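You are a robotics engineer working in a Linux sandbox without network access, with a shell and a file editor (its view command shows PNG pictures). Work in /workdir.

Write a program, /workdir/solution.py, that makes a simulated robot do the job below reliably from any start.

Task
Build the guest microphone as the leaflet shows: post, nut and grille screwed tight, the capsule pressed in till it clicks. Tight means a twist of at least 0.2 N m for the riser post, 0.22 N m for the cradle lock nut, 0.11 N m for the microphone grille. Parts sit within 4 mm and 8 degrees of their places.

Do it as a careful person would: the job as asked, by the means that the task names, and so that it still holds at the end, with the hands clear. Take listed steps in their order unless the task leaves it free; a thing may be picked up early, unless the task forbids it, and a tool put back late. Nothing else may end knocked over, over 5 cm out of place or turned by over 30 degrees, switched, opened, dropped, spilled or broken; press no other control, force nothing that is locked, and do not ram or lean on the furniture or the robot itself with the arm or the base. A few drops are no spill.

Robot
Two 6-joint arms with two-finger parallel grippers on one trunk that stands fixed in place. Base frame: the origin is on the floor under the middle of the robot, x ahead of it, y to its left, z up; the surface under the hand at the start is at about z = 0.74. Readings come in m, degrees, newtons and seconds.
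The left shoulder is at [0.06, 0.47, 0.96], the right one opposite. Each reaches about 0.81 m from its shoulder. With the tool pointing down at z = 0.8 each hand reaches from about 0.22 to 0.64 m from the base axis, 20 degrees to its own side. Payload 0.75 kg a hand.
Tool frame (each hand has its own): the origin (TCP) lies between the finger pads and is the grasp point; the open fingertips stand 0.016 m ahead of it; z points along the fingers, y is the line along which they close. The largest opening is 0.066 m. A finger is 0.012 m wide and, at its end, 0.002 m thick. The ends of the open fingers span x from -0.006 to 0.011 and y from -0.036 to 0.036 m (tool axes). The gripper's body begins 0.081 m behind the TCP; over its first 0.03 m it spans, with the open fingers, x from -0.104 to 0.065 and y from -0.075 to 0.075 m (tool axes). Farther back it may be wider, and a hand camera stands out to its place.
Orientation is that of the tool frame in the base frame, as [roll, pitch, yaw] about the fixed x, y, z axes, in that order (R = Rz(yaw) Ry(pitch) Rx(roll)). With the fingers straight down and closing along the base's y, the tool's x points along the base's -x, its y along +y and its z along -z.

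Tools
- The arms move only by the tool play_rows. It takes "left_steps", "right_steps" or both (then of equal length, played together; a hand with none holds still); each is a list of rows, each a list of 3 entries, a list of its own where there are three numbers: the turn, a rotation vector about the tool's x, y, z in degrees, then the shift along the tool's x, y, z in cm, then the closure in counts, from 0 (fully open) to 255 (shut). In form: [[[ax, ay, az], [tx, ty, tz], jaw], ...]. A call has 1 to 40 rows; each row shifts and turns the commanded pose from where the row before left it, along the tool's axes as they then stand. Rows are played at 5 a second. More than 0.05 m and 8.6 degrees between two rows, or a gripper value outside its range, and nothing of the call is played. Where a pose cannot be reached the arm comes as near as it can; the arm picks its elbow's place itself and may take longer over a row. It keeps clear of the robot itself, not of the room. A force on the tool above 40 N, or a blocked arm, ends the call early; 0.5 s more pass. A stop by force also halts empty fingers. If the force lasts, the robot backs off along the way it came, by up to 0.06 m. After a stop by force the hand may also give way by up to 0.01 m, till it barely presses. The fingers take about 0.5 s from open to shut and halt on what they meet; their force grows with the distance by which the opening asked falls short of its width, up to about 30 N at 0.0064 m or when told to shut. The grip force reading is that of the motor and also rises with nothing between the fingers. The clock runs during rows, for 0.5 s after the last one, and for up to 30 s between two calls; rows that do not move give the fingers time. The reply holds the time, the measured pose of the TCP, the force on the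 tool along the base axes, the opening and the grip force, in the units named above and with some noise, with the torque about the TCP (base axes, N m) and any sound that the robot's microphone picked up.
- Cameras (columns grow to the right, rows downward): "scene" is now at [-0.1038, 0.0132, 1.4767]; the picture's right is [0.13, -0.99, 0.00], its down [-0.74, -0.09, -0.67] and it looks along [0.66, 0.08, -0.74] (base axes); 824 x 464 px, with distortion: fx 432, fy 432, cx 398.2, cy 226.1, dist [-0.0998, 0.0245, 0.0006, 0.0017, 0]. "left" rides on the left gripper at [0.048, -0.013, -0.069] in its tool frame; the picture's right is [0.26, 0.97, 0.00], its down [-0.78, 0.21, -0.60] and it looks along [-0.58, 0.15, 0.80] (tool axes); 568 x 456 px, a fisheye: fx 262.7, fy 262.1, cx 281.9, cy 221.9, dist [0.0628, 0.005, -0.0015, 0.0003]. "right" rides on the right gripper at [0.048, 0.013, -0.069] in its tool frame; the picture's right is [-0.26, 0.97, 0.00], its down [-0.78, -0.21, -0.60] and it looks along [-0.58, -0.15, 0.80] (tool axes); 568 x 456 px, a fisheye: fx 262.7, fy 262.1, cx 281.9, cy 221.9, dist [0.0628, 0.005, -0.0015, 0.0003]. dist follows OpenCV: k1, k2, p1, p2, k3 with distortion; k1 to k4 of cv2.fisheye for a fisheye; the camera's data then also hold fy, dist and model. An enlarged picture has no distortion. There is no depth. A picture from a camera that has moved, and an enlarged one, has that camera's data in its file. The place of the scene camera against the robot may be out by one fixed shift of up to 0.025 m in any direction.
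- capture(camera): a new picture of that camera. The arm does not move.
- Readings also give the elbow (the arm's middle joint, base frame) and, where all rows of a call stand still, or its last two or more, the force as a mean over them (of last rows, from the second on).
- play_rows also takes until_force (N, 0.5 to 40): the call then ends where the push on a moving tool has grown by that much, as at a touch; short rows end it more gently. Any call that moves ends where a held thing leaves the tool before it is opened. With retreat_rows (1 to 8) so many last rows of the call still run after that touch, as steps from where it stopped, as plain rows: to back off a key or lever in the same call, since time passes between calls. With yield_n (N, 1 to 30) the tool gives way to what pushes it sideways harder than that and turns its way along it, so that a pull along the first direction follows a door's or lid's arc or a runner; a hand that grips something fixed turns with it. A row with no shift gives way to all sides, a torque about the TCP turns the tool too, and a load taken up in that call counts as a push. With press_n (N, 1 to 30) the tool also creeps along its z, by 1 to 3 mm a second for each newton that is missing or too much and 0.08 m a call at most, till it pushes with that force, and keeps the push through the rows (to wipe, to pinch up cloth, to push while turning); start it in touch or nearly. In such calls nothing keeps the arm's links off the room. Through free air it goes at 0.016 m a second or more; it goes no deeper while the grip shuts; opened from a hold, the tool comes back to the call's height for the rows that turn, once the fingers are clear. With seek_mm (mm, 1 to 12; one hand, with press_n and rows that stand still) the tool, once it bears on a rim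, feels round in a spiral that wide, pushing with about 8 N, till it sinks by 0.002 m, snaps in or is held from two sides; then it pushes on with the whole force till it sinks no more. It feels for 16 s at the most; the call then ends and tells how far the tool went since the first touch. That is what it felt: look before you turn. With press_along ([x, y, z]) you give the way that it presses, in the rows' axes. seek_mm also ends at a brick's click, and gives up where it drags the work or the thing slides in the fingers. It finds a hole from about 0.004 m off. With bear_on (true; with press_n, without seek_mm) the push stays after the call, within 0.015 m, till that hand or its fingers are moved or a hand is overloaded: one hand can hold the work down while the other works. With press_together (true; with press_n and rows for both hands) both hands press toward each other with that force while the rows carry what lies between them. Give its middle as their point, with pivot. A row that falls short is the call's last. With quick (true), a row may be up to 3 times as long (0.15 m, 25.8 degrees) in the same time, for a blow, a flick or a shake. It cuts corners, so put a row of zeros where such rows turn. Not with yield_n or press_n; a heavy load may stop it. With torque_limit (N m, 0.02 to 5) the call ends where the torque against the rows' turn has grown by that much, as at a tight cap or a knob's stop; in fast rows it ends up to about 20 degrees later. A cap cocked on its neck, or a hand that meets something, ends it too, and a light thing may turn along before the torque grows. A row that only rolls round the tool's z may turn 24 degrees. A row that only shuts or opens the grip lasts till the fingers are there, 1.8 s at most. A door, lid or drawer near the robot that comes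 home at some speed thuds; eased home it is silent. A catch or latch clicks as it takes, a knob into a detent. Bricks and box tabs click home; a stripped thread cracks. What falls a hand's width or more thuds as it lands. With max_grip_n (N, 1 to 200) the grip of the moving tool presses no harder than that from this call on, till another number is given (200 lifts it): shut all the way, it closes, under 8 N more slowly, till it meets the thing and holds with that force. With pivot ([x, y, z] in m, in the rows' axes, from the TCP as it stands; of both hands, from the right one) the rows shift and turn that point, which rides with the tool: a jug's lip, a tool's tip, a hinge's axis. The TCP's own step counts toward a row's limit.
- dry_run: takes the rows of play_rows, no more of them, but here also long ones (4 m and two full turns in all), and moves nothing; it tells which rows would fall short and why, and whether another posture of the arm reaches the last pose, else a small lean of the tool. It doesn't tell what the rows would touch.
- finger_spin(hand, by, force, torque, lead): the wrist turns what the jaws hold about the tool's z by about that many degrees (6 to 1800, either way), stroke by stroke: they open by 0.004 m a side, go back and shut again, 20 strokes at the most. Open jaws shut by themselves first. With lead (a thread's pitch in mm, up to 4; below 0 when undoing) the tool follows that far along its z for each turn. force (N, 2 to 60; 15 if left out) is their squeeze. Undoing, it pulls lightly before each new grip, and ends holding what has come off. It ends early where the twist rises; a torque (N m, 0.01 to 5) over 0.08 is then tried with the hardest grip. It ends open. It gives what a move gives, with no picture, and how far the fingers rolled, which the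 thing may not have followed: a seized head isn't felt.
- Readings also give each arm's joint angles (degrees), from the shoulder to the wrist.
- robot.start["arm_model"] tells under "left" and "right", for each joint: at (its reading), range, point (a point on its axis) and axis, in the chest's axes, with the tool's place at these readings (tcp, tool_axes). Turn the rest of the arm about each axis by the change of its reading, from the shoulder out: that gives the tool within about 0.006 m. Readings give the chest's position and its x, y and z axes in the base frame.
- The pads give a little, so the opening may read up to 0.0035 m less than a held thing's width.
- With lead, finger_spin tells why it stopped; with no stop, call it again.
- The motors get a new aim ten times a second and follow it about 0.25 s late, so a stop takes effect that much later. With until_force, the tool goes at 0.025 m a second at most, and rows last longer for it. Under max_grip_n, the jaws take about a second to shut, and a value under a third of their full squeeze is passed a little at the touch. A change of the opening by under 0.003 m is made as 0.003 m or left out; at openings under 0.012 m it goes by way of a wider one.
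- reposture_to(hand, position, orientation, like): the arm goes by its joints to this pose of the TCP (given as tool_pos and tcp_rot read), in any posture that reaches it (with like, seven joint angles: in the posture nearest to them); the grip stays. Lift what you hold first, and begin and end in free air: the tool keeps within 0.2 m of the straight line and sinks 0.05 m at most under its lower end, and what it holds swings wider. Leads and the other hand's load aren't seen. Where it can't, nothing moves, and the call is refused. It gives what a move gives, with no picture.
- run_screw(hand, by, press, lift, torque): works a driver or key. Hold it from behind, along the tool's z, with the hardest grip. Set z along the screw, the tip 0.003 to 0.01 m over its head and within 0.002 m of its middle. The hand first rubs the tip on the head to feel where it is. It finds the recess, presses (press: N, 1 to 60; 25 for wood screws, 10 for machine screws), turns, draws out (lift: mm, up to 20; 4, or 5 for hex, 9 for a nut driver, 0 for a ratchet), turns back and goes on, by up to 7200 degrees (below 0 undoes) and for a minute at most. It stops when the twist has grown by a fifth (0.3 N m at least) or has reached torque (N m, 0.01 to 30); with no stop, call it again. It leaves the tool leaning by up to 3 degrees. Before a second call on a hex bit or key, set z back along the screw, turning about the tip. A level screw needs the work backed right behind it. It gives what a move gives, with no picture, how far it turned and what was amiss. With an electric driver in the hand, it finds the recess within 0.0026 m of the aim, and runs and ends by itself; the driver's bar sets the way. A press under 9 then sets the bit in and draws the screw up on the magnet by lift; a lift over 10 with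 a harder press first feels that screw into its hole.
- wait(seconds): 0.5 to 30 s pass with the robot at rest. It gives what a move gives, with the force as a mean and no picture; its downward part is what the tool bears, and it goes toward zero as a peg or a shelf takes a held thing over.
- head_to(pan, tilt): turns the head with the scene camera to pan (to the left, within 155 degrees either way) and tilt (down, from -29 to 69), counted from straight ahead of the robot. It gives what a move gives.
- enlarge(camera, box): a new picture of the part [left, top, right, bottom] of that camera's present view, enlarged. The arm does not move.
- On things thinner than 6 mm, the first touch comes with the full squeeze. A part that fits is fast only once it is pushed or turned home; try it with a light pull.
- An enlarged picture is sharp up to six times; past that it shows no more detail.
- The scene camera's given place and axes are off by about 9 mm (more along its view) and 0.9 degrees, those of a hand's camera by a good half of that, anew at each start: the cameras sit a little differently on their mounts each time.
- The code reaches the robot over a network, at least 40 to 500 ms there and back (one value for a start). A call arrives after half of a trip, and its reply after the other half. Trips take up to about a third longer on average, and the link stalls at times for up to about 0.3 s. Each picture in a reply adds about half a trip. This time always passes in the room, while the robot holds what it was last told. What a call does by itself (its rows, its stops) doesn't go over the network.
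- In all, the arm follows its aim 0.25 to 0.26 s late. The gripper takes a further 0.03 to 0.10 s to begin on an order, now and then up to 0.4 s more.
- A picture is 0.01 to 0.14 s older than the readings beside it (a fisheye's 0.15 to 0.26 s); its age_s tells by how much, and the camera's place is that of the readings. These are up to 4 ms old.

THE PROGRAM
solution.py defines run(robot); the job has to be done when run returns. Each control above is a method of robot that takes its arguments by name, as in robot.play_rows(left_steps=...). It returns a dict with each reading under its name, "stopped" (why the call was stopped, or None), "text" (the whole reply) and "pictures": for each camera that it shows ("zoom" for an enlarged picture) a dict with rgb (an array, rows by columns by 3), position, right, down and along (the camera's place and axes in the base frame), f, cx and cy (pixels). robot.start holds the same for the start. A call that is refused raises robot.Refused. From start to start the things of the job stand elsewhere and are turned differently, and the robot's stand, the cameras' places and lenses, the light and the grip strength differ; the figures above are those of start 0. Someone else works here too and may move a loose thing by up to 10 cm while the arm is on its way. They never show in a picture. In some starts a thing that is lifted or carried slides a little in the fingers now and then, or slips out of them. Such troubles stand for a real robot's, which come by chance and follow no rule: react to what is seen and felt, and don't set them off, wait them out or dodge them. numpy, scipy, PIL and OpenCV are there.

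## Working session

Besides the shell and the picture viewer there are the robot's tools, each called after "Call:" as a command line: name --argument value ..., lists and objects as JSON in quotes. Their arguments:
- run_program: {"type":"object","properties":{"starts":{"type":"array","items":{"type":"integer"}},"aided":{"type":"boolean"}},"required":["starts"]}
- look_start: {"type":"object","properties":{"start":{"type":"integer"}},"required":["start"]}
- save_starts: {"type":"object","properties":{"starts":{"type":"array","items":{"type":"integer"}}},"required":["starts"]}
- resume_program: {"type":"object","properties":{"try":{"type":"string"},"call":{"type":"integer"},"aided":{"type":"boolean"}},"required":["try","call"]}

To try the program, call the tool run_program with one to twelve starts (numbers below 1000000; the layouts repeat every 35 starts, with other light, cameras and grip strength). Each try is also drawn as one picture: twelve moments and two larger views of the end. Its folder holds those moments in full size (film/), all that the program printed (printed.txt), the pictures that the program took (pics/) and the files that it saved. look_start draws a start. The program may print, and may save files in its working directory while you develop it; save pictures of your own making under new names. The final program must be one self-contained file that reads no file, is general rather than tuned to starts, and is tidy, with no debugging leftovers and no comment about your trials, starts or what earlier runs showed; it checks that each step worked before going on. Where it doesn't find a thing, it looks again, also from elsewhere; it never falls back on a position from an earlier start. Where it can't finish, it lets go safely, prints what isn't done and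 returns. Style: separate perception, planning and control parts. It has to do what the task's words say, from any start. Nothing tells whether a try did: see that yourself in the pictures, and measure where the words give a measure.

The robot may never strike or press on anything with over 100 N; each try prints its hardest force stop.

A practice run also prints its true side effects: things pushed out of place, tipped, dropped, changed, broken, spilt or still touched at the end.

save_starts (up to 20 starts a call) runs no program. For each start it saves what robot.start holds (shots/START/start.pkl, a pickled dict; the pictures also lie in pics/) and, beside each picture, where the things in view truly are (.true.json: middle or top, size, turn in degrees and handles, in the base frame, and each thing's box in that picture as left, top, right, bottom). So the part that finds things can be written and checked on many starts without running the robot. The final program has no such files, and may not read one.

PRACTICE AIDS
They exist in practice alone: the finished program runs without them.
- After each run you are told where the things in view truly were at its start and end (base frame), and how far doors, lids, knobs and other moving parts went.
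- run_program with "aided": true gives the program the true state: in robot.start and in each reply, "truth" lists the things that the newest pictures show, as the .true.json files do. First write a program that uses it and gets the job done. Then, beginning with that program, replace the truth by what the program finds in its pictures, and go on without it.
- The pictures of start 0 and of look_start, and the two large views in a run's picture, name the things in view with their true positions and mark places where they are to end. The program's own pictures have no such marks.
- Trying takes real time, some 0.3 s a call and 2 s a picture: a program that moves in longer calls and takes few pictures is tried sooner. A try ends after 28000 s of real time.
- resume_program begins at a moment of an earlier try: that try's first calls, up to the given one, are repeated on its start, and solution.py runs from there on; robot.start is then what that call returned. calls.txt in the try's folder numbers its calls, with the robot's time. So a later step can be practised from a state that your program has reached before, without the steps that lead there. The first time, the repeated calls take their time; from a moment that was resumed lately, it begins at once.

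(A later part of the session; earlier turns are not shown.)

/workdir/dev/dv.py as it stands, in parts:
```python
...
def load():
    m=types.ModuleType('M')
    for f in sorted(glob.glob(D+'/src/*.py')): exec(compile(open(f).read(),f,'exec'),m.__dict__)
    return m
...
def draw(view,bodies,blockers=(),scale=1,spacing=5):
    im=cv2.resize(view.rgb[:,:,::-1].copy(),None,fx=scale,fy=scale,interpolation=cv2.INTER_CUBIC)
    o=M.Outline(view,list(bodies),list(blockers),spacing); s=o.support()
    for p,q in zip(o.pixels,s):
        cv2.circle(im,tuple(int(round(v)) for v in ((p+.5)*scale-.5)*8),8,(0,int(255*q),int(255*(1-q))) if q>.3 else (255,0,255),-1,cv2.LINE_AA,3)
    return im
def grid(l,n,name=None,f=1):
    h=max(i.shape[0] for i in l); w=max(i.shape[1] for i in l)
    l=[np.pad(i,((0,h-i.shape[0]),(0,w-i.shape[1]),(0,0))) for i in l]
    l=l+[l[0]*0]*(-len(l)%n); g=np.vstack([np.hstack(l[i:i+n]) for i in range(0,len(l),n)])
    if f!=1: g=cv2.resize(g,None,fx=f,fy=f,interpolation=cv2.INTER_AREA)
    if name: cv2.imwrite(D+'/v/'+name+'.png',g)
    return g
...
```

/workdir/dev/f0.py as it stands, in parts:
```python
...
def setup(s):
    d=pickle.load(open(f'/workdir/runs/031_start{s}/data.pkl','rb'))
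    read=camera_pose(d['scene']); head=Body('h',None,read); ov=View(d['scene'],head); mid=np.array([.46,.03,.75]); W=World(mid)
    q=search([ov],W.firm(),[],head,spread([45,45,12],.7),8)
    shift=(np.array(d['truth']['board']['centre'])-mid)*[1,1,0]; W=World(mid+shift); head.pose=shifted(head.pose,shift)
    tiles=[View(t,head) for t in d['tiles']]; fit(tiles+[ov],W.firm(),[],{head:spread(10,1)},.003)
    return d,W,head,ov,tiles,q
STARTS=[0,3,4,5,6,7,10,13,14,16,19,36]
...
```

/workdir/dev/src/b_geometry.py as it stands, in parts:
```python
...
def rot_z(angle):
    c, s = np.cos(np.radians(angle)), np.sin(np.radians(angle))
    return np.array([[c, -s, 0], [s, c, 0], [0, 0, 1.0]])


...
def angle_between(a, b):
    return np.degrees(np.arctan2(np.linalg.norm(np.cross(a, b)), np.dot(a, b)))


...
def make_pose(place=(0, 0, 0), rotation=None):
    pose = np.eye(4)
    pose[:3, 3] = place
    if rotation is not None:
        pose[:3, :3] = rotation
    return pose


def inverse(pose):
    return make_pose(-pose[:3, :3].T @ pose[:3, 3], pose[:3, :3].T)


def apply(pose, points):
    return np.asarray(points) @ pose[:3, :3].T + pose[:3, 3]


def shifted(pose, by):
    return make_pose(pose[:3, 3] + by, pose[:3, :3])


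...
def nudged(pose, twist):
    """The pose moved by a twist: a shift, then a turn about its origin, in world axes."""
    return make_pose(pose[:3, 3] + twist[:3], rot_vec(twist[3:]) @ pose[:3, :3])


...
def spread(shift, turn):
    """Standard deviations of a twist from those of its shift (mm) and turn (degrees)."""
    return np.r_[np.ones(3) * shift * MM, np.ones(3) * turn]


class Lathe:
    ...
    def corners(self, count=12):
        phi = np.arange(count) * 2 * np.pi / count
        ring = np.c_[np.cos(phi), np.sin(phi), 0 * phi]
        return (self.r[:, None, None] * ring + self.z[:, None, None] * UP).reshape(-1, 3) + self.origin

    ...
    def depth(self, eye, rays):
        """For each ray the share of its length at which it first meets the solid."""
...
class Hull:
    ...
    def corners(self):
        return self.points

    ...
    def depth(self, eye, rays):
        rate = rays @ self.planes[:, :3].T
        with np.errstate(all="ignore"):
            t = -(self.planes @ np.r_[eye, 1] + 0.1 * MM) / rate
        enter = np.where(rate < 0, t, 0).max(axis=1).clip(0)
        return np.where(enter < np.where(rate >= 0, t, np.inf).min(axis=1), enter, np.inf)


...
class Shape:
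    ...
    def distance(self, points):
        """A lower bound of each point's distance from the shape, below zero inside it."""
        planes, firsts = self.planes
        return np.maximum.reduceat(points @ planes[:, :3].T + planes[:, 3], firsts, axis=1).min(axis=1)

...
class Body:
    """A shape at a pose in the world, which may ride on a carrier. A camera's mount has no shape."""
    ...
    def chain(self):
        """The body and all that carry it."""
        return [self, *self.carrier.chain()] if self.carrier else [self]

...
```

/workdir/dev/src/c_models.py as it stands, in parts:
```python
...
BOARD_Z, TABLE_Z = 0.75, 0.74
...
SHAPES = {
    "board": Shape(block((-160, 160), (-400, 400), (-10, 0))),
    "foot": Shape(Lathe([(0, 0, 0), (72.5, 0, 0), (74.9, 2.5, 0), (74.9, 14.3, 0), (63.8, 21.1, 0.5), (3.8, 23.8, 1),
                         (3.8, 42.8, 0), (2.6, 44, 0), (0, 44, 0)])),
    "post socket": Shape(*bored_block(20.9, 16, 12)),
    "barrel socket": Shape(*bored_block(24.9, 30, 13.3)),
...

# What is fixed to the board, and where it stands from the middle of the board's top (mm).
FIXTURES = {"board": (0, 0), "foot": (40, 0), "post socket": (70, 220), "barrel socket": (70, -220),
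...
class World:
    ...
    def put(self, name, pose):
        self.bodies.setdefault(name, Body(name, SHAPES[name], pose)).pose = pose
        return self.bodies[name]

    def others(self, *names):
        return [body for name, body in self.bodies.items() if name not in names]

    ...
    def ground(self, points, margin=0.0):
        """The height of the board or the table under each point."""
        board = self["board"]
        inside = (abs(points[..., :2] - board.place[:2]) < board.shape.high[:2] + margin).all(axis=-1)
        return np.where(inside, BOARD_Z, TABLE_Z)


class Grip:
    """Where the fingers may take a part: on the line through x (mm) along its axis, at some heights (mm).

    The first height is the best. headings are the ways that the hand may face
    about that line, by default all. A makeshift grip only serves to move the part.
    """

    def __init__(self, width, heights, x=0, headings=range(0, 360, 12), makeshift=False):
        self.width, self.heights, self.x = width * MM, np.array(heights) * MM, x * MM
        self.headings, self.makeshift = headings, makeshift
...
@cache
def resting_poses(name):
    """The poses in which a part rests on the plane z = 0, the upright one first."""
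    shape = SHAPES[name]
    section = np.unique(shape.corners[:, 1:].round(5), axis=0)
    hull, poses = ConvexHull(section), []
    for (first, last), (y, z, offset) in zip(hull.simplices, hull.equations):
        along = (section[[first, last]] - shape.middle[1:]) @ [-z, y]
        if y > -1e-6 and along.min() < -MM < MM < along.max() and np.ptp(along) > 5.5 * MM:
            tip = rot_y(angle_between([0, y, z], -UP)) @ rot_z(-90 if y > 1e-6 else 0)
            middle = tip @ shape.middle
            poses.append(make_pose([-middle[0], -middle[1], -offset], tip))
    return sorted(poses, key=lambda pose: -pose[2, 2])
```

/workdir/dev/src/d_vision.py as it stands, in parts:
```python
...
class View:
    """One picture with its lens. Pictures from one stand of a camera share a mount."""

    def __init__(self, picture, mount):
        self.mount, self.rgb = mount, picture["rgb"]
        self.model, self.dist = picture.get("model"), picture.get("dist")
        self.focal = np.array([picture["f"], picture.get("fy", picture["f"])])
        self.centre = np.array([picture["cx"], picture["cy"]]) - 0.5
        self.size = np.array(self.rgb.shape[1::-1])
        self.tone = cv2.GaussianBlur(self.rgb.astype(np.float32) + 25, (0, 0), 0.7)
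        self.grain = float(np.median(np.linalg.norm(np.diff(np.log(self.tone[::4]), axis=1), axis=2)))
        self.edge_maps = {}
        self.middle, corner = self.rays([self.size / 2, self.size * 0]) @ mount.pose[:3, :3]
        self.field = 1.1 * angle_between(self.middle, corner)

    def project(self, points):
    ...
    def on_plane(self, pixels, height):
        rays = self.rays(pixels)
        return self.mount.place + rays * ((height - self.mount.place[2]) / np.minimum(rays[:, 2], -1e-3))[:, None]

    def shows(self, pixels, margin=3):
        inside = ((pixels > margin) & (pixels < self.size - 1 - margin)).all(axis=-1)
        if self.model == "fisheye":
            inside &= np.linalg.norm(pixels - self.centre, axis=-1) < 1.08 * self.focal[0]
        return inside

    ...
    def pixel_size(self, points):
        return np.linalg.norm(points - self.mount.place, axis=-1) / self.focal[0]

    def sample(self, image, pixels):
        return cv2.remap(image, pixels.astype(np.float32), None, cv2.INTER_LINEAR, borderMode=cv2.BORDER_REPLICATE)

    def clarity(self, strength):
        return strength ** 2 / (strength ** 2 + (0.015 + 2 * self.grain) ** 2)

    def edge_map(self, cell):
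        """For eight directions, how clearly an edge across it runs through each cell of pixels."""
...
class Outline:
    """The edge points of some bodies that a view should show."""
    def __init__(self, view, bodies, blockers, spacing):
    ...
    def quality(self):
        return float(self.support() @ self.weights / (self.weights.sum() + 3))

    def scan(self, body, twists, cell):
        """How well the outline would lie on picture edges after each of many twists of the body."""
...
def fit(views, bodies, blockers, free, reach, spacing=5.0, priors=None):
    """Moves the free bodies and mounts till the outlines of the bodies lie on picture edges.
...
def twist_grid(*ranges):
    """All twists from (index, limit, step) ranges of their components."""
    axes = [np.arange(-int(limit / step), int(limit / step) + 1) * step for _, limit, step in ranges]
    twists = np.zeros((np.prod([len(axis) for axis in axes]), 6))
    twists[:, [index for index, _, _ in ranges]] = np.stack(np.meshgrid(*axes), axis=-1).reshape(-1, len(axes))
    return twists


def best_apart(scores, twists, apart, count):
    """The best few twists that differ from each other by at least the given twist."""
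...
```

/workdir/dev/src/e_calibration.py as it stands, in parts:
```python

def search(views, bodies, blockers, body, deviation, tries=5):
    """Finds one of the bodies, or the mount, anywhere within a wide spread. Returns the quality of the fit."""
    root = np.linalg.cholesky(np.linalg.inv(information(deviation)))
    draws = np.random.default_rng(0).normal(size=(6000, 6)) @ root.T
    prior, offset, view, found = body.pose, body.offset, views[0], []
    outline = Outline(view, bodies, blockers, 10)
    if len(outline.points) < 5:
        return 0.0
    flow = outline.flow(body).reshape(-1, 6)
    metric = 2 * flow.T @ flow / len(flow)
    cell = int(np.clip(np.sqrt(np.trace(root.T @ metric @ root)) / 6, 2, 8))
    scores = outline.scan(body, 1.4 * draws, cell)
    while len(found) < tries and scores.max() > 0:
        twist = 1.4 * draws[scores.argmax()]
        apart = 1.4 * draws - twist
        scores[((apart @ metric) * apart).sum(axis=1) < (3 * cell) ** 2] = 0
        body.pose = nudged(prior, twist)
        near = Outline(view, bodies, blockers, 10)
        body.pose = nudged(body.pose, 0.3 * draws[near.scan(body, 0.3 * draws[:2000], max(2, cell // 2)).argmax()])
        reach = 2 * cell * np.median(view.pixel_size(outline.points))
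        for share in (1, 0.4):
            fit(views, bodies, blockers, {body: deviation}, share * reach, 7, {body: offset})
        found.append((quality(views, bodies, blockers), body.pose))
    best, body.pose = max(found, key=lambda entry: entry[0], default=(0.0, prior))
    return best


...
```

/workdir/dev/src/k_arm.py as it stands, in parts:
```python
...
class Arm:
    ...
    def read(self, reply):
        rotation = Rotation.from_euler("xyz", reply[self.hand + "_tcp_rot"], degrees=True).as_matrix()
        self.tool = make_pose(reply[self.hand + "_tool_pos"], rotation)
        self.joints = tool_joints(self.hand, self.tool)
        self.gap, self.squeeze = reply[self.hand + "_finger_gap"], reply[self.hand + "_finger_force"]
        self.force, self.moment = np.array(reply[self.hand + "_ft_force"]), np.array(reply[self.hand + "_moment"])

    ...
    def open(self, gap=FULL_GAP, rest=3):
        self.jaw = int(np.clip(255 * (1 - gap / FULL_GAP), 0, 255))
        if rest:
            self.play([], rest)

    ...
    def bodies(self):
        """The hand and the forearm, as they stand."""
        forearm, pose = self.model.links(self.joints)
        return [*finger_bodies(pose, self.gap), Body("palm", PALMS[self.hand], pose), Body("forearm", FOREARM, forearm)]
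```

```bash
cd /workdir/dev; export OPENBLAS_NUM_THREADS=1
cat > src/f_finder.py <<'E'


# =============================================================================
# Perception: finding a part that may lie anywhere
# =============================================================================

def tint_match(view, name, tone):
    """How well colours of the picture suit a part, from 0 to 1."""
    mean, deviation = TINTS[name]
    red, green, blue = np.moveaxis(np.log(tone) - view.board_tone, -1, 0)
    return np.exp(-0.5 * (((np.stack([red - green, blue - green, green], -1) - mean) / deviation) ** 2).sum(axis=-1))


def belief(views, body, blockers):
    """How well the edges and the colours of the pictures bear out a part at its pose, from 0 to 1."""
    matches = [np.zeros(1)]
    for view in views:
        eye, points = view.mount.place, apply(body.pose, body.shape.cloud)
        points = points[view.shows(view.project(points))]
        for other in filter(view.may_show, blockers):
            if other is not body:
                points = points[other.depth(eye, points - eye) > 1]
        if len(points):
            matches.append(tint_match(view, body.name, view.sample(view.tone, view.project(points)[None])[0]))
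    return quality(views, [body], blockers) * min(1, np.concatenate(matches).mean() / 0.22)


def leads(view, world, known, name, count):
    """Pixels about which the picture has edges in a part's colour that nothing known explains."""
    cell = 4
    tint = cv2.dilate(tint_match(view, name, view.tone[::cell, ::cell]), np.ones((3, 3)))
    evidence = view.edge_map(cell).max(axis=0)[1:-1, 1:-1] * tint
    for body in filter(view.may_show, known):
        for solid in body.shape.solids:
            hull = cv2.convexHull((view.project(apply(body.pose, solid.corners())) / cell).round().astype(np.int32))
            cv2.polylines(evidence, [hull], True, 0, 2)
            if body.name != "board":
                cv2.fillConvexPoly(evidence, hull, 0)
    pixels = cell * np.indices(evidence.shape)[::-1].reshape(2, -1).T
    places = view.on_plane(pixels, BOARD_Z + 0.02)
    outside = (abs(places - world["board"].place) - SHAPES["board"].high)[:, :2].max(axis=1)
    size = 0.5 * SHAPES[name].radius / np.median(view.pixel_size(places))
    scores = cv2.GaussianBlur(evidence, (0, 0), size / cell).ravel() * (1 - outside / 0.25).clip(0, 1)
    return pixels[best_apart(scores * (scores > 0.1 * scores.max()), pixels, 1.6 * size, count)]


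def guesses(view, name, pixel):
    """For each way that a part can rest, its likeliest pose about a pixel, with a score."""
    shape = SHAPES[name]
    size = float(view.pixel_size(view.on_plane(pixel, BOARD_Z))[0])
    cell = int(np.clip(2.5 * MM / size, 3, 7))
    twists = twist_grid(*((axis, 0.6 * shape.radius + 4 * MM, 0.8 * cell * size) for axis in (0, 1)))
    for rest in resting_poses(name):
        level = abs(rest[2, 2]) > 0.99
        period = {"cradle": 360, "flag": 90}.get(name, 0) if level else 360
        for yaw in np.linspace(0, period, int(np.radians(period) * shape.radius / (9 * MM)) + 1, endpoint=False):
            height = apply(rest, shape.middle)[2]
            place = view.on_plane(pixel, BOARD_Z + height)[0] - height * UP
            body = Body(name, shape, make_pose(place, rot_z(yaw)) @ rest)
            scores = Outline(view, [body], [], 2 * cell).scan(body, twists, cell)
            yield scores.max(), nudged(body.pose, twists[scores.argmax()])


def rest_on_ground(world, body, eye):
    """Slides a part along the line of sight till it bears on the board or the table."""
    ray = body.middle - eye
    lows = []
    for ground in (BOARD_Z, TABLE_Z):
        shift = ray * (ground - apply(body.pose, body.shape.corners)[:, 2].min()) / min(ray[2], -1e-3)
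        points = apply(body.pose, body.shape.cloud) + shift
        sunk = (world.ground(points, -3 * MM) - points[:, 2]).max()
        lows.append((sunk > 4 * MM, ground != TABLE_Z, shift))
    body.pose = shifted(body.pose, min(lows, key=lambda low: low[:2])[2])


def match_part(view, world, known, name, pixels, tries):
    """The part, placed where it best explains the picture about some pixels, and the belief in that."""
    options = sorted((guess for pixel in pixels for guess in guesses(view, name, pixel)), key=lambda guess: -guess[0])
    blockers, results = [body for body in known if body.name != "board"], [(0.0, None)]
    for _, pose in options[:tries]:
        body = Body(name, SHAPES[name], pose)
        for reach in (5 * MM, 2 * MM):
            fit([view], [body], blockers, {body: spread([5, 5, 0.1], [0.1, 0.1, 12])}, reach)
            rest_on_ground(world, body, view.mount.place)
        results.append((belief([view], body, blockers) * world.has_room_for(body), body))
        if results[-1][0] < 0.75 and world.near_edge(body) and len(results) < 5:
            body = Body(name, body.shape, body.pose)
            search([view], [body], blockers, body, spread([5, 5, 0.5], [15, 15, 8]), 3)
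            rest_on_ground(world, body, view.mount.place)
            fit([view], [body], blockers, {body: spread([2, 2, 0.2], 4)}, MM)
            results.append((0.95 * belief([view], body, blockers) * world.has_room_for(body), body))
    return max(results, key=lambda result: result[0])
E
python3 - <<'E'
def sub(f,a,b):
    s=open(f).read(); assert s.count(a)==1,(f,a,s.count(a)); open(f,'w').write(s.replace(a,b))
f='src/c_models.py'
sub(f,'''# What is fixed to the board''','''# The colours of the parts against that of the board: means and spreads of the
# logarithms of red to green, of blue to green and of green.
RED, TEAL = ((0.6, 0.1, -0.7), (0.2, 0.2, 0.9)), ((-0.55, 0.2, -0.2), (0.25, 0.15, 1.0))
YELLOW, GOLD = ((0.05, -0.75, 0.1), (0.17, 0.35, 0.9)), ((0.12, -0.55, -0.1), (0.13, 0.3, 0.8))
DARK, BRIGHT = ((-0.07, 0.15, -0.8), (0.08, 0.1, 0.55)), ((-0.07, 0.13, 0.1), (0.08, 0.1, 0.7))
TINTS = {"foot": DARK, "barrel": DARK, "cradle": DARK, "windscreen": DARK, "flag": TEAL, "post": BRIGHT,
         "grille": BRIGHT, "bush": RED, "ring": YELLOW, "washer": RED, "capsule": GOLD, "nut": DARK}

# What is fixed to the board''')
sub(f,'''        return np.where(inside, BOARD_Z, TABLE_Z)
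''','''        return np.where(inside, BOARD_Z, TABLE_Z)

    def near_edge(self, body):
        board = self["board"]
        return abs((abs(body.middle - board.place) - board.shape.high)[:2].max()) < body.shape.radius

    def has_room_for(self, body):
        """Whether a loose part can be where it is without going through another thing."""
        cloud = apply(body.pose, body.shape.cloud)
        return all((other.shape.distance(apply(inverse(other.pose), cloud)) < -3 * MM).mean() < 0.15
                   for other in self.others("board", body.name))
''')
sub(f,'''    return sorted(poses, key=lambda pose: -pose[2, 2])''','''    return sorted((pose for pose in poses if pose[2, 2] > -0.99 or name not in REVERSIBLE), key=lambda pose: -pose[2, 2])''')
sub(f,'''@cache
def resting_poses''','''REVERSIBLE = ("washer", "flag", "ring")


@cache
def resting_poses''')
f='src/d_vision.py'
sub(f,'''    def __init__(self, picture, mount):
        self.mount, self.rgb = mount, picture["rgb"]''','''    def __init__(self, picture, mount, board_tone=None):
        self.mount, self.rgb, self.board_tone = mount, picture["rgb"], board_tone''')
sub(f,'''    def clarity(self, strength):''','''    def balance(self, board):
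        """Takes the colour of the board as the one that others are measured against."""
        pixels = self.project(twist_grid((0, 0.14, 0.01), (1, 0.38, 0.01))[:, :3] + board.place)
        tone = np.log(self.sample(self.tone, pixels[self.shows(pixels)][None])[0])
        self.board_tone = np.median(tone[tone[:, 1] >= np.percentile(tone[:, 1], 30)], axis=0)

    def clarity(self, strength):''')
E
cat > f1.py <<'E'
from f0 import *
ims=[]
for s in [int(a) for a in sys.argv[1:]] or STARTS:
    d,W,head,ov,tiles,q=setup(s); T=d['truth']; ov.balance(W['board']); t0=time.time(); out=[]
    for t in tiles: t.board_tone=ov.board_tone
    for n in list(TINTS)[1:]:
        known=list(W.bodies.values())
        q,b=max((match_part(v,W,known,n,leads(v,W,known,n,4),4) for v in tiles),key=lambda r:r[0])
        e=np.linalg.norm(b.middle-T[n]['centre'])*1e3
        v=View(d['zoom'][n],head,ov.board_tone); q2,b2=match_part(v,W,known,n,[v.project(b.middle)],6) if e<30 else (0,b)
        e2=np.linalg.norm(b2.middle-T[n]['centre'])*1e3; dt=angle_between(b2.axis,UP)-T[n]['tilt']
        out.append(f'{n[:4]} {q:.2f}/{q2:.2f}'+(f' e{e:.0f}/{e2:.0f}' if max(e,e2)>2.5 else '')+(f' tilt{T[n]["tilt"]}{dt:+.0f}' if abs(dt)>3 else ''))
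        W.put(n,b2.pose)
    print(s,round(time.time()-t0),'|'.join(out),flush=True)
E
python3 f1.py 0 3 4 5 6 7 > o1 & python3 f1.py 10 13 14 16 19 36 > o2; wait; cat o1 o2
```

```text
0 15 barr 0.85/0.84|crad 0.78/0.80|wind 0.92/0.90|flag 0.92/0.90|post 0.62/0.00 e194/194|gril 0.81/0.73|bush 0.88/0.87|ring 0.91/0.90|wash 0.88/0.87|caps 0.72/0.84|nut 0.90/0.81
3 16 barr 0.47/0.00 e303/303 tilt0+90|crad 0.80/0.80|wind 0.89/0.87|flag 0.86/0.90|post 0.75/0.78|gril 0.85/0.81|bush 0.89/0.90|ring 0.80/0.82|wash 0.91/0.91|caps 0.74/0.72|nut 0.53/0.00 e222/222 tilt0+90
4 17 barr 0.82/0.85|crad 0.77/0.80|wind 0.89/0.90|flag 0.93/0.94|post 0.51/0.68|gril 0.76/0.72|bush 0.89/0.88|ring 0.64/0.58 e22/22 tilt22+64|wash 0.84/0.86|caps 0.83/0.87|nut 0.88/0.84
5 13 barr 0.80/0.84|crad 0.49/0.00 e611/611 tilt0+60|wind 0.49/0.00 e337/337 tilt0+108|flag 0.92/0.91|post 0.53/0.58 e1/25|gril 0.79/0.72|bush 0.85/0.86|ring 0.62/0.53 e23/23 tilt27+80|wash 0.85/0.86|caps 0.67/0.69|nut 0.53/0.00 e208/208
6 17 barr 0.79/0.78|crad 0.79/0.78|wind 0.59/0.00 e265/265 tilt0+85|flag 0.48/0.00 e648/648 tilt19+71|post 0.53/0.00 e417/417|gril 0.58/0.00 e430/430 tilt0+90|bush 0.83/0.85|ring 0.91/0.93|wash 0.86/0.84|caps 0.62/0.79|nut 0.84/0.81
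7 15 barr 0.76/0.77|crad 0.81/0.80|wind 0.88/0.88|flag 0.96/0.95|post 0.51/0.00 e212/212|gril 0.52/0.00 e304/304 tilt0+96|bush 0.89/0.90|ring 0.91/0.93|wash 0.83/0.85|caps 0.79/0.87|nut 0.80/0.78
10 17 barr 0.80/0.80|crad 0.76/0.77|wind 0.92/0.92|flag 0.88/0.87|post 0.69/0.66|gril 0.78/0.74|bush 0.84/0.87|ring 0.93/0.94|wash 0.87/0.86|caps 0.75/0.82|nut 0.87/0.83
13 18 barr 0.81/0.81|crad 0.77/0.83|wind 0.92/0.90|flag 0.91/0.93|post 0.76/0.44 e0/9|gril 0.82/0.74|bush 0.90/0.89|ring 0.79/0.86|wash 0.87/0.88|caps 0.79/0.85|nut 0.88/0.86
14 18 barr 0.32/0.00 e314/314 tilt0+18|crad 0.81/0.80|wind 0.39/0.00 e278/278 tilt0+90|flag 0.84/0.87|post 0.68/0.00 e259/259|gril 0.73/0.72|bush 0.87/0.87|ring 0.64/0.56 e23/24 tilt22+75|wash 0.88/0.85|caps 0.82/0.86|nut 0.86/0.82
16 16 barr 0.48/0.00 e479/479 tilt0+90|crad 0.84/0.82|wind 0.42/0.00 e697/697 tilt0+108|flag 0.85/0.82|post 0.47/0.40|gril 0.76/0.70 e0/6 tilt0+137|bush 0.72/0.66|ring 0.91/0.92|wash 0.88/0.89|caps 0.84/0.90|nut 0.86/0.81
19 18 barr 0.84/0.84|crad 0.85/0.85|wind 0.91/0.89|flag 0.94/0.93|post 0.80/0.77|gril 0.77/0.71|bush 0.89/0.92|ring 0.91/0.94|wash 0.86/0.88|caps 0.76/0.86|nut 0.87/0.82
36 17 barr 0.85/0.85|crad 0.83/0.85|wind 0.88/0.86 tilt14-4|flag 0.93/0.90|post 0.67/0.00 e204/204|gril 0.83/0.80|bush 0.91/0.90|ring 0.89/0.89|wash 0.89/0.88|caps 0.70/0.82|nut 0.91/0.86
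```

```bash
cd /workdir/dev; export OPENBLAS_NUM_THREADS=1
cat > f2.py <<'E'
from f0 import *
G=pickle.load(open('f0.pkl','rb')); ims=[]
for s,n in ((0,'post'),(3,'barrel'),(5,'cradle'),(6,'windscreen'),(6,'flag'),(7,'post'),(14,'barrel'),(16,'barrel')):
    d,W,head,ov,tiles,q=setup(s); T=d['truth']; ov.balance(W['board'])
    for t in tiles: t.board_tone=ov.board_tone
    for m in list(TINTS)[1:]:
        if m==n: break
        W.put(m,[x[2] for x in G[m] if x[0]==s][0])
    known=list(W.bodies.values()); v=tiles[int(T[n]['centre'][1]<W['board'].place[1])]
    L=leads(v,W,known,n,6); q,b=match_part(v,W,known,n,L[:4],4); im=draw(v,[b],[])
    for i,px in enumerate(L): cv2.putText(im,str(i),(int(px[0])-5,int(px[1])+5),0,.6,(0,255,255),2)
    cv2.putText(im,f'{s} {n} {q:.2f}',(5,20),0,.7,(255,255,255),2); ims.append(im)
grid(ims,2,'a')
E
python3 f2.py
```

```text
(no output)
```

View /workdir/dev/v/a.png

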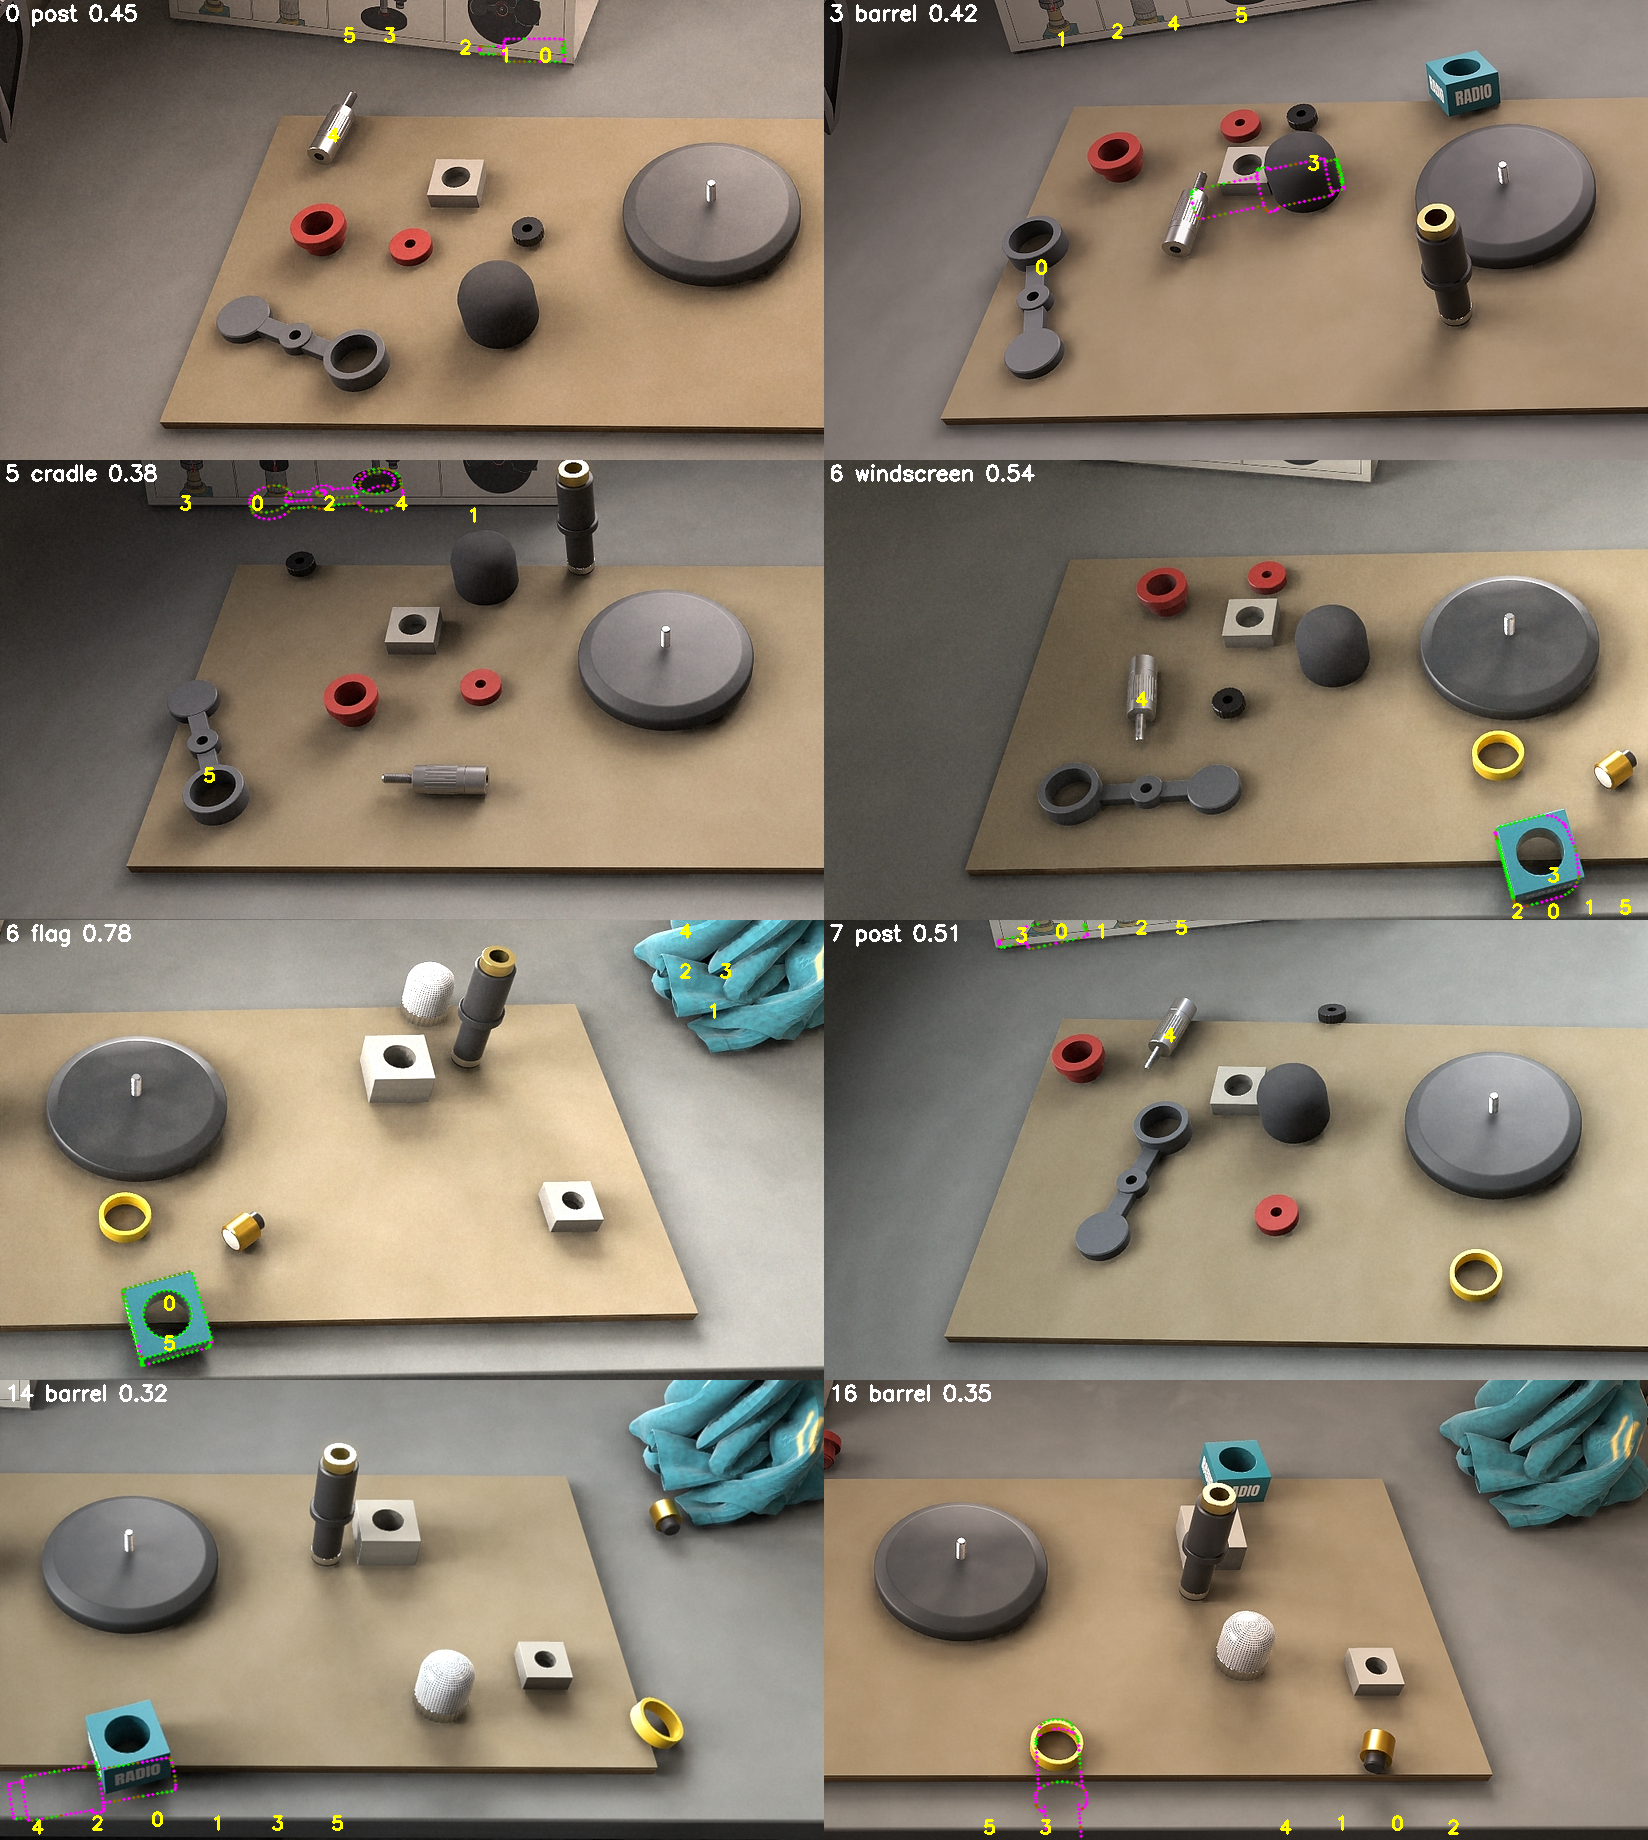

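```bash
cd /workdir/dev; export OPENBLAS_NUM_THREADS=1
python3 - <<'E'
s=open('src/f_finder.py').read()
a=s.index('def leads'); b=s.index('def rest_on_ground'); c=s.index('def match_part')
s=s[:a]+'''def leads(view, world, known, name, count):
    """Pixels with scores, about which edges in a part's colour run both ways and nothing known explains them."""
    cell = 4
    open_ = cv2.dilate(tint_match(view, name, view.tone[::cell, ::cell]), np.ones((3, 3)))
    for body in filter(view.may_show, known):
        for solid in body.shape.solids:
            hull = cv2.convexHull((view.project(apply(body.pose, solid.corners())) / cell).round().astype(np.int32))
            cv2.polylines(open_, [hull], True, 0, 2)
            if body.name != "board":
                cv2.fillConvexPoly(open_, hull, 0)
    pixels = cell * np.indices(open_.shape)[::-1].reshape(2, -1).T
    places = view.on_plane(pixels, BOARD_Z + 0.02)
    outside = (abs(places - world["board"].place) - SHAPES["board"].high)[:, :2].max(axis=1).clip(0)
    size = 0.55 * SHAPES[name].radius / np.median(view.pixel_size(places))
    edges = np.array([cv2.GaussianBlur(way[1:-1, 1:-1] * open_, (0, 0), size / cell) for way in view.edge_map(cell)])
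    scores = np.sqrt(edges[:4] * edges[4:]).mean(axis=0).ravel() / (1 + (outside / 0.06) ** 2)
    scores *= (scores > 0.004) & (outside < 0.25)
    return [(scores[k], pixels[k]) for k in best_apart(scores, pixels, 1.5 * size, count)]


def guesses(view, name, pixel, rest):
    """The likeliest poses, with scores, of a part that rests in a certain way about a pixel."""
    shape = SHAPES[name]
    size = float(view.pixel_size(view.on_plane(pixel, BOARD_Z))[0])
    cell = int(np.clip(2.5 * MM / size, 3, 7))
    twists = twist_grid(*((axis, 0.7 * shape.radius + 4 * MM, 0.8 * cell * size) for axis in (0, 1)))
    period = {"cradle": 360, "flag": 90}.get(name, 0) if abs(rest[2, 2]) > 0.99 else 360
    height = apply(rest, shape.middle)[2]
    place, found = view.on_plane(pixel, BOARD_Z + height)[0] - height * UP, []
    for yaw in np.linspace(0, period, int(np.radians(period) * shape.radius / (8 * MM)) + 1, endpoint=False):
        body = Body(name, shape, make_pose(place, rot_z(yaw)) @ rest)
        scores = Outline(view, [body], [], 2 * cell).scan(body, twists, cell)
        found.append((scores.max(), nudged(body.pose, twists[scores.argmax()])))
    return sorted(found, key=lambda guess: -guess[0])


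'''+s[b:c]+'''def match_part(view, world, known, name, pixel, tries):
    """The belief in a part that is placed where it best explains the picture about a pixel, and its pose."""
    by_rest = [guesses(view, name, pixel, rest) for rest in resting_poses(name)]
    options = sorted(itertools.chain(*by_rest), key=lambda guess: -guess[0])
    blockers, results = [body for body in known if body.name != "board"], []
    flat, any_way = spread([4, 4, 0.1], [0.1, 0.1, 6]), spread([5, 5, 0.5], [15, 15, 6])
    for (_, pose), deviation in [*((guess, flat) for guess in options[:tries]), (by_rest[0][0], flat),
                                 (by_rest[0][0], any_way), (options[0], any_way)]:
        body = Body(name, SHAPES[name], pose)
        rest_on_ground(world, body, view.mount.place)
        if deviation is flat or world.near_edge(body):
            search([view], [body], blockers, body, deviation, 1 if deviation is flat else 3, 1500)
            rest_on_ground(world, body, view.mount.place)
            fit([view], [body], blockers, {body: deviation / 3}, MM)
            share = world.has_room_for(body) * (1 if deviation is flat else 0.96)
            results.append((share * belief([view], body, blockers), body.pose))
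    return max(results, key=lambda result: result[0])


def find_part(views, world, known, name, tries=6):
    """The belief in the likeliest pose of a part in any of the views, and that pose."""
    best = 0.0, None
    options = [(score, view, pixel) for view in views for score, pixel in leads(view, world, known, name, tries)]
    for _, view, pixel in sorted(options, key=lambda option: -option[0])[:tries]:
        best = max(best, match_part(view, world, known, name, pixel, 3), key=lambda result: result[0])
        if best[0] > 0.7:
            break
    return best
'''
open('src/f_finder.py','w').write(s)
def sub(f,a,b):
    s=open(f).read(); assert s.count(a)==1,(f,a,s.count(a)); open(f,'w').write(s.replace(a,b))
f='src/e_calibration.py'
sub(f,"deviation, tries=5):","deviation, tries=5, samples=6000):")
sub(f,"size=(6000, 6)","size=(samples, 6)")
sub(f,"draws[:2000]","draws[:samples // 3]")
f='src/c_models.py'
sub(f,'''TINTS = {"foot": DARK, "barrel": DARK, "cradle": DARK, "windscreen": DARK, "flag": TEAL, "post": BRIGHT,
         "grille": BRIGHT, "bush": RED, "ring": YELLOW, "washer": RED, "capsule": GOLD, "nut": DARK}''','''TINTS = {"foot": DARK, "flag": TEAL, "bush": RED, "washer": RED, "ring": YELLOW, "cradle": DARK, "barrel": DARK,
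         "capsule": GOLD, "windscreen": DARK, "grille": BRIGHT, "nut": DARK, "post": BRIGHT}''')
sub('f1.py','''q,b=max((match_part(v,W,known,n,leads(v,W,known,n,4),4) for v in tiles),key=lambda r:r[0])''','''q,P=find_part(tiles,W,known,n); b=Body(n,SHAPES[n],P if P is not None else np.eye(4))''')
sub('f1.py','''q2,b2=match_part(v,W,known,n,[v.project(b.middle)],6) if e<30 else (0,b)''','''q2,P=match_part(v,W,known,n,v.project(b.middle),5) if e<30 else (0,b.pose); b2=Body(n,SHAPES[n],P)''')
E
python3 f1.py 0 3 4 5 6 7 > o1 & python3 f1.py 10 13 14 16 19 36 > o2; wait; cat o1 o2
```

```text
0 11 flag 0.92/0.90|bush 0.88/0.87|wash 0.88/0.86|ring 0.91/0.90|crad 0.78/0.80|barr 0.85/0.84|caps 0.72/0.85|wind 0.92/0.90|gril 0.81/0.73|nut 0.90/0.81|post 0.78/0.80
3 11 flag 0.87/0.91|bush 0.89/0.90|wash 0.91/0.91|ring 0.81/0.83|crad 0.80/0.80|barr 0.86/0.84|caps 0.74/0.71|wind 0.89/0.87|gril 0.85/0.81|nut 0.89/0.86|post 0.75/0.78
4 12 flag 0.93/0.94|bush 0.89/0.88|wash 0.84/0.86|ring 0.84/0.88|crad 0.77/0.81|barr 0.82/0.85|caps 0.83/0.87|wind 0.89/0.90|gril 0.76/0.72|nut 0.88/0.84|post 0.51/0.68
5 15 flag 0.93/0.91|bush 0.85/0.86|wash 0.85/0.86|ring 0.79/0.86|crad 0.76/0.76|barr 0.75/0.84 e16/0|caps 0.68/0.69|wind 0.81/0.80 e0/3 tilt0+5|gril 0.79/0.72|nut 0.88/0.83|post 0.62/0.75
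6 12 flag 0.80/0.79|bush 0.83/0.85|wash 0.86/0.84|ring 0.91/0.93|crad 0.79/0.78|barr 0.79/0.78|caps 0.67/0.78|wind 0.89/0.86|gril 0.72/0.70|nut 0.84/0.81|post 0.57/0.61
7 11 flag 0.96/0.95|bush 0.89/0.90|wash 0.83/0.85|ring 0.90/0.93|crad 0.81/0.80|barr 0.77/0.77|caps 0.79/0.87|wind 0.88/0.88|gril 0.52/0.00 e296/296 tilt0+90|nut 0.81/0.79|post 0.69/0.71
10 15 flag 0.88/0.87|bush 0.84/0.87|wash 0.87/0.86|ring 0.93/0.94|crad 0.76/0.77|barr 0.41/0.00 e479/479 tilt0+90|caps 0.77/0.83|wind 0.92/0.92|gril 0.78/0.74|nut 0.87/0.83|post 0.69/0.66
13 10 flag 0.91/0.93|bush 0.90/0.89|wash 0.86/0.88|ring 0.80/0.87|crad 0.80/0.82|barr 0.81/0.80|caps 0.79/0.85|wind 0.92/0.90|gril 0.82/0.74|nut 0.88/0.85|post 0.76/0.75
14 10 flag 0.87/0.87|bush 0.87/0.87|wash 0.88/0.85|ring 0.84/0.88|crad 0.81/0.80|barr 0.85/0.86|caps 0.82/0.86|wind 0.86/0.84|gril 0.73/0.72|nut 0.86/0.82|post 0.68/0.00 e258/258
16 12 flag 0.85/0.81|bush 0.72/0.66|wash 0.88/0.89|ring 0.91/0.92|crad 0.84/0.82|barr 0.44/0.00 e355/355 tilt0+43|caps 0.84/0.90|wind 0.90/0.88 tilt0+4|gril 0.76/0.70 e0/6 tilt0+137|nut 0.86/0.81|post 0.54/0.00 e292/292
19 9 flag 0.94/0.93|bush 0.89/0.92|wash 0.86/0.88|ring 0.91/0.94|crad 0.85/0.85|barr 0.84/0.84|caps 0.76/0.86|wind 0.91/0.89|gril 0.70/0.71 e9/1|nut 0.87/0.82|post 0.80/0.77
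36 11 flag 0.93/0.90|bush 0.91/0.90|wash 0.89/0.88|ring 0.89/0.89|crad 0.83/0.85|barr 0.83/0.85|caps 0.70/0.82|wind 0.89/0.87 tilt14-4|gril 0.83/0.80|nut 0.91/0.86|post 0.69/0.72
```

```bash
cd /workdir/dev; export OPENBLAS_NUM_THREADS=1
sed -i 's/0.7 \* shape.radius + 4 \* MM/shape.radius + 2 * MM/' src/f_finder.py
cat > f2.py <<'E'
from f0 import *
G=pickle.load(open('f0.pkl','rb')); ims=[]
for s,n in ((7,'grille'),(10,'barrel'),(14,'post'),(16,'barrel'),(16,'post'),(4,'post')):
    d,W,head,ov,tiles,q=setup(s); T=d['truth']; ov.balance(W['board'])
    for t in tiles: t.board_tone=ov.board_tone
    for m in list(TINTS)[1:]:
        if m==n: break
        W.put(m,[x[2] for x in G[m] if x[0]==s][0])
    known=list(W.bodies.values()); v=tiles[int(T[n]['centre'][1]<W['board'].place[1])]
    L=leads(v,W,known,n,6); R=[match_part(v,W,known,n,px,3) for _,px in L]; im=draw(v,[Body(n,SHAPES[n],P) for q,P in R],[])
    for i,(sc,px) in enumerate(L): cv2.putText(im,f'{i}:{R[i][0]:.2f}',(int(px[0])-5,int(px[1])+5),0,.5,(0,255,255),1)
    cv2.putText(im,f'{s} {n}',(5,20),0,.7,(255,255,255),2); ims.append(im)
grid(ims,2,'a')
E
python3 f2.py
```

```text
(no output)
```

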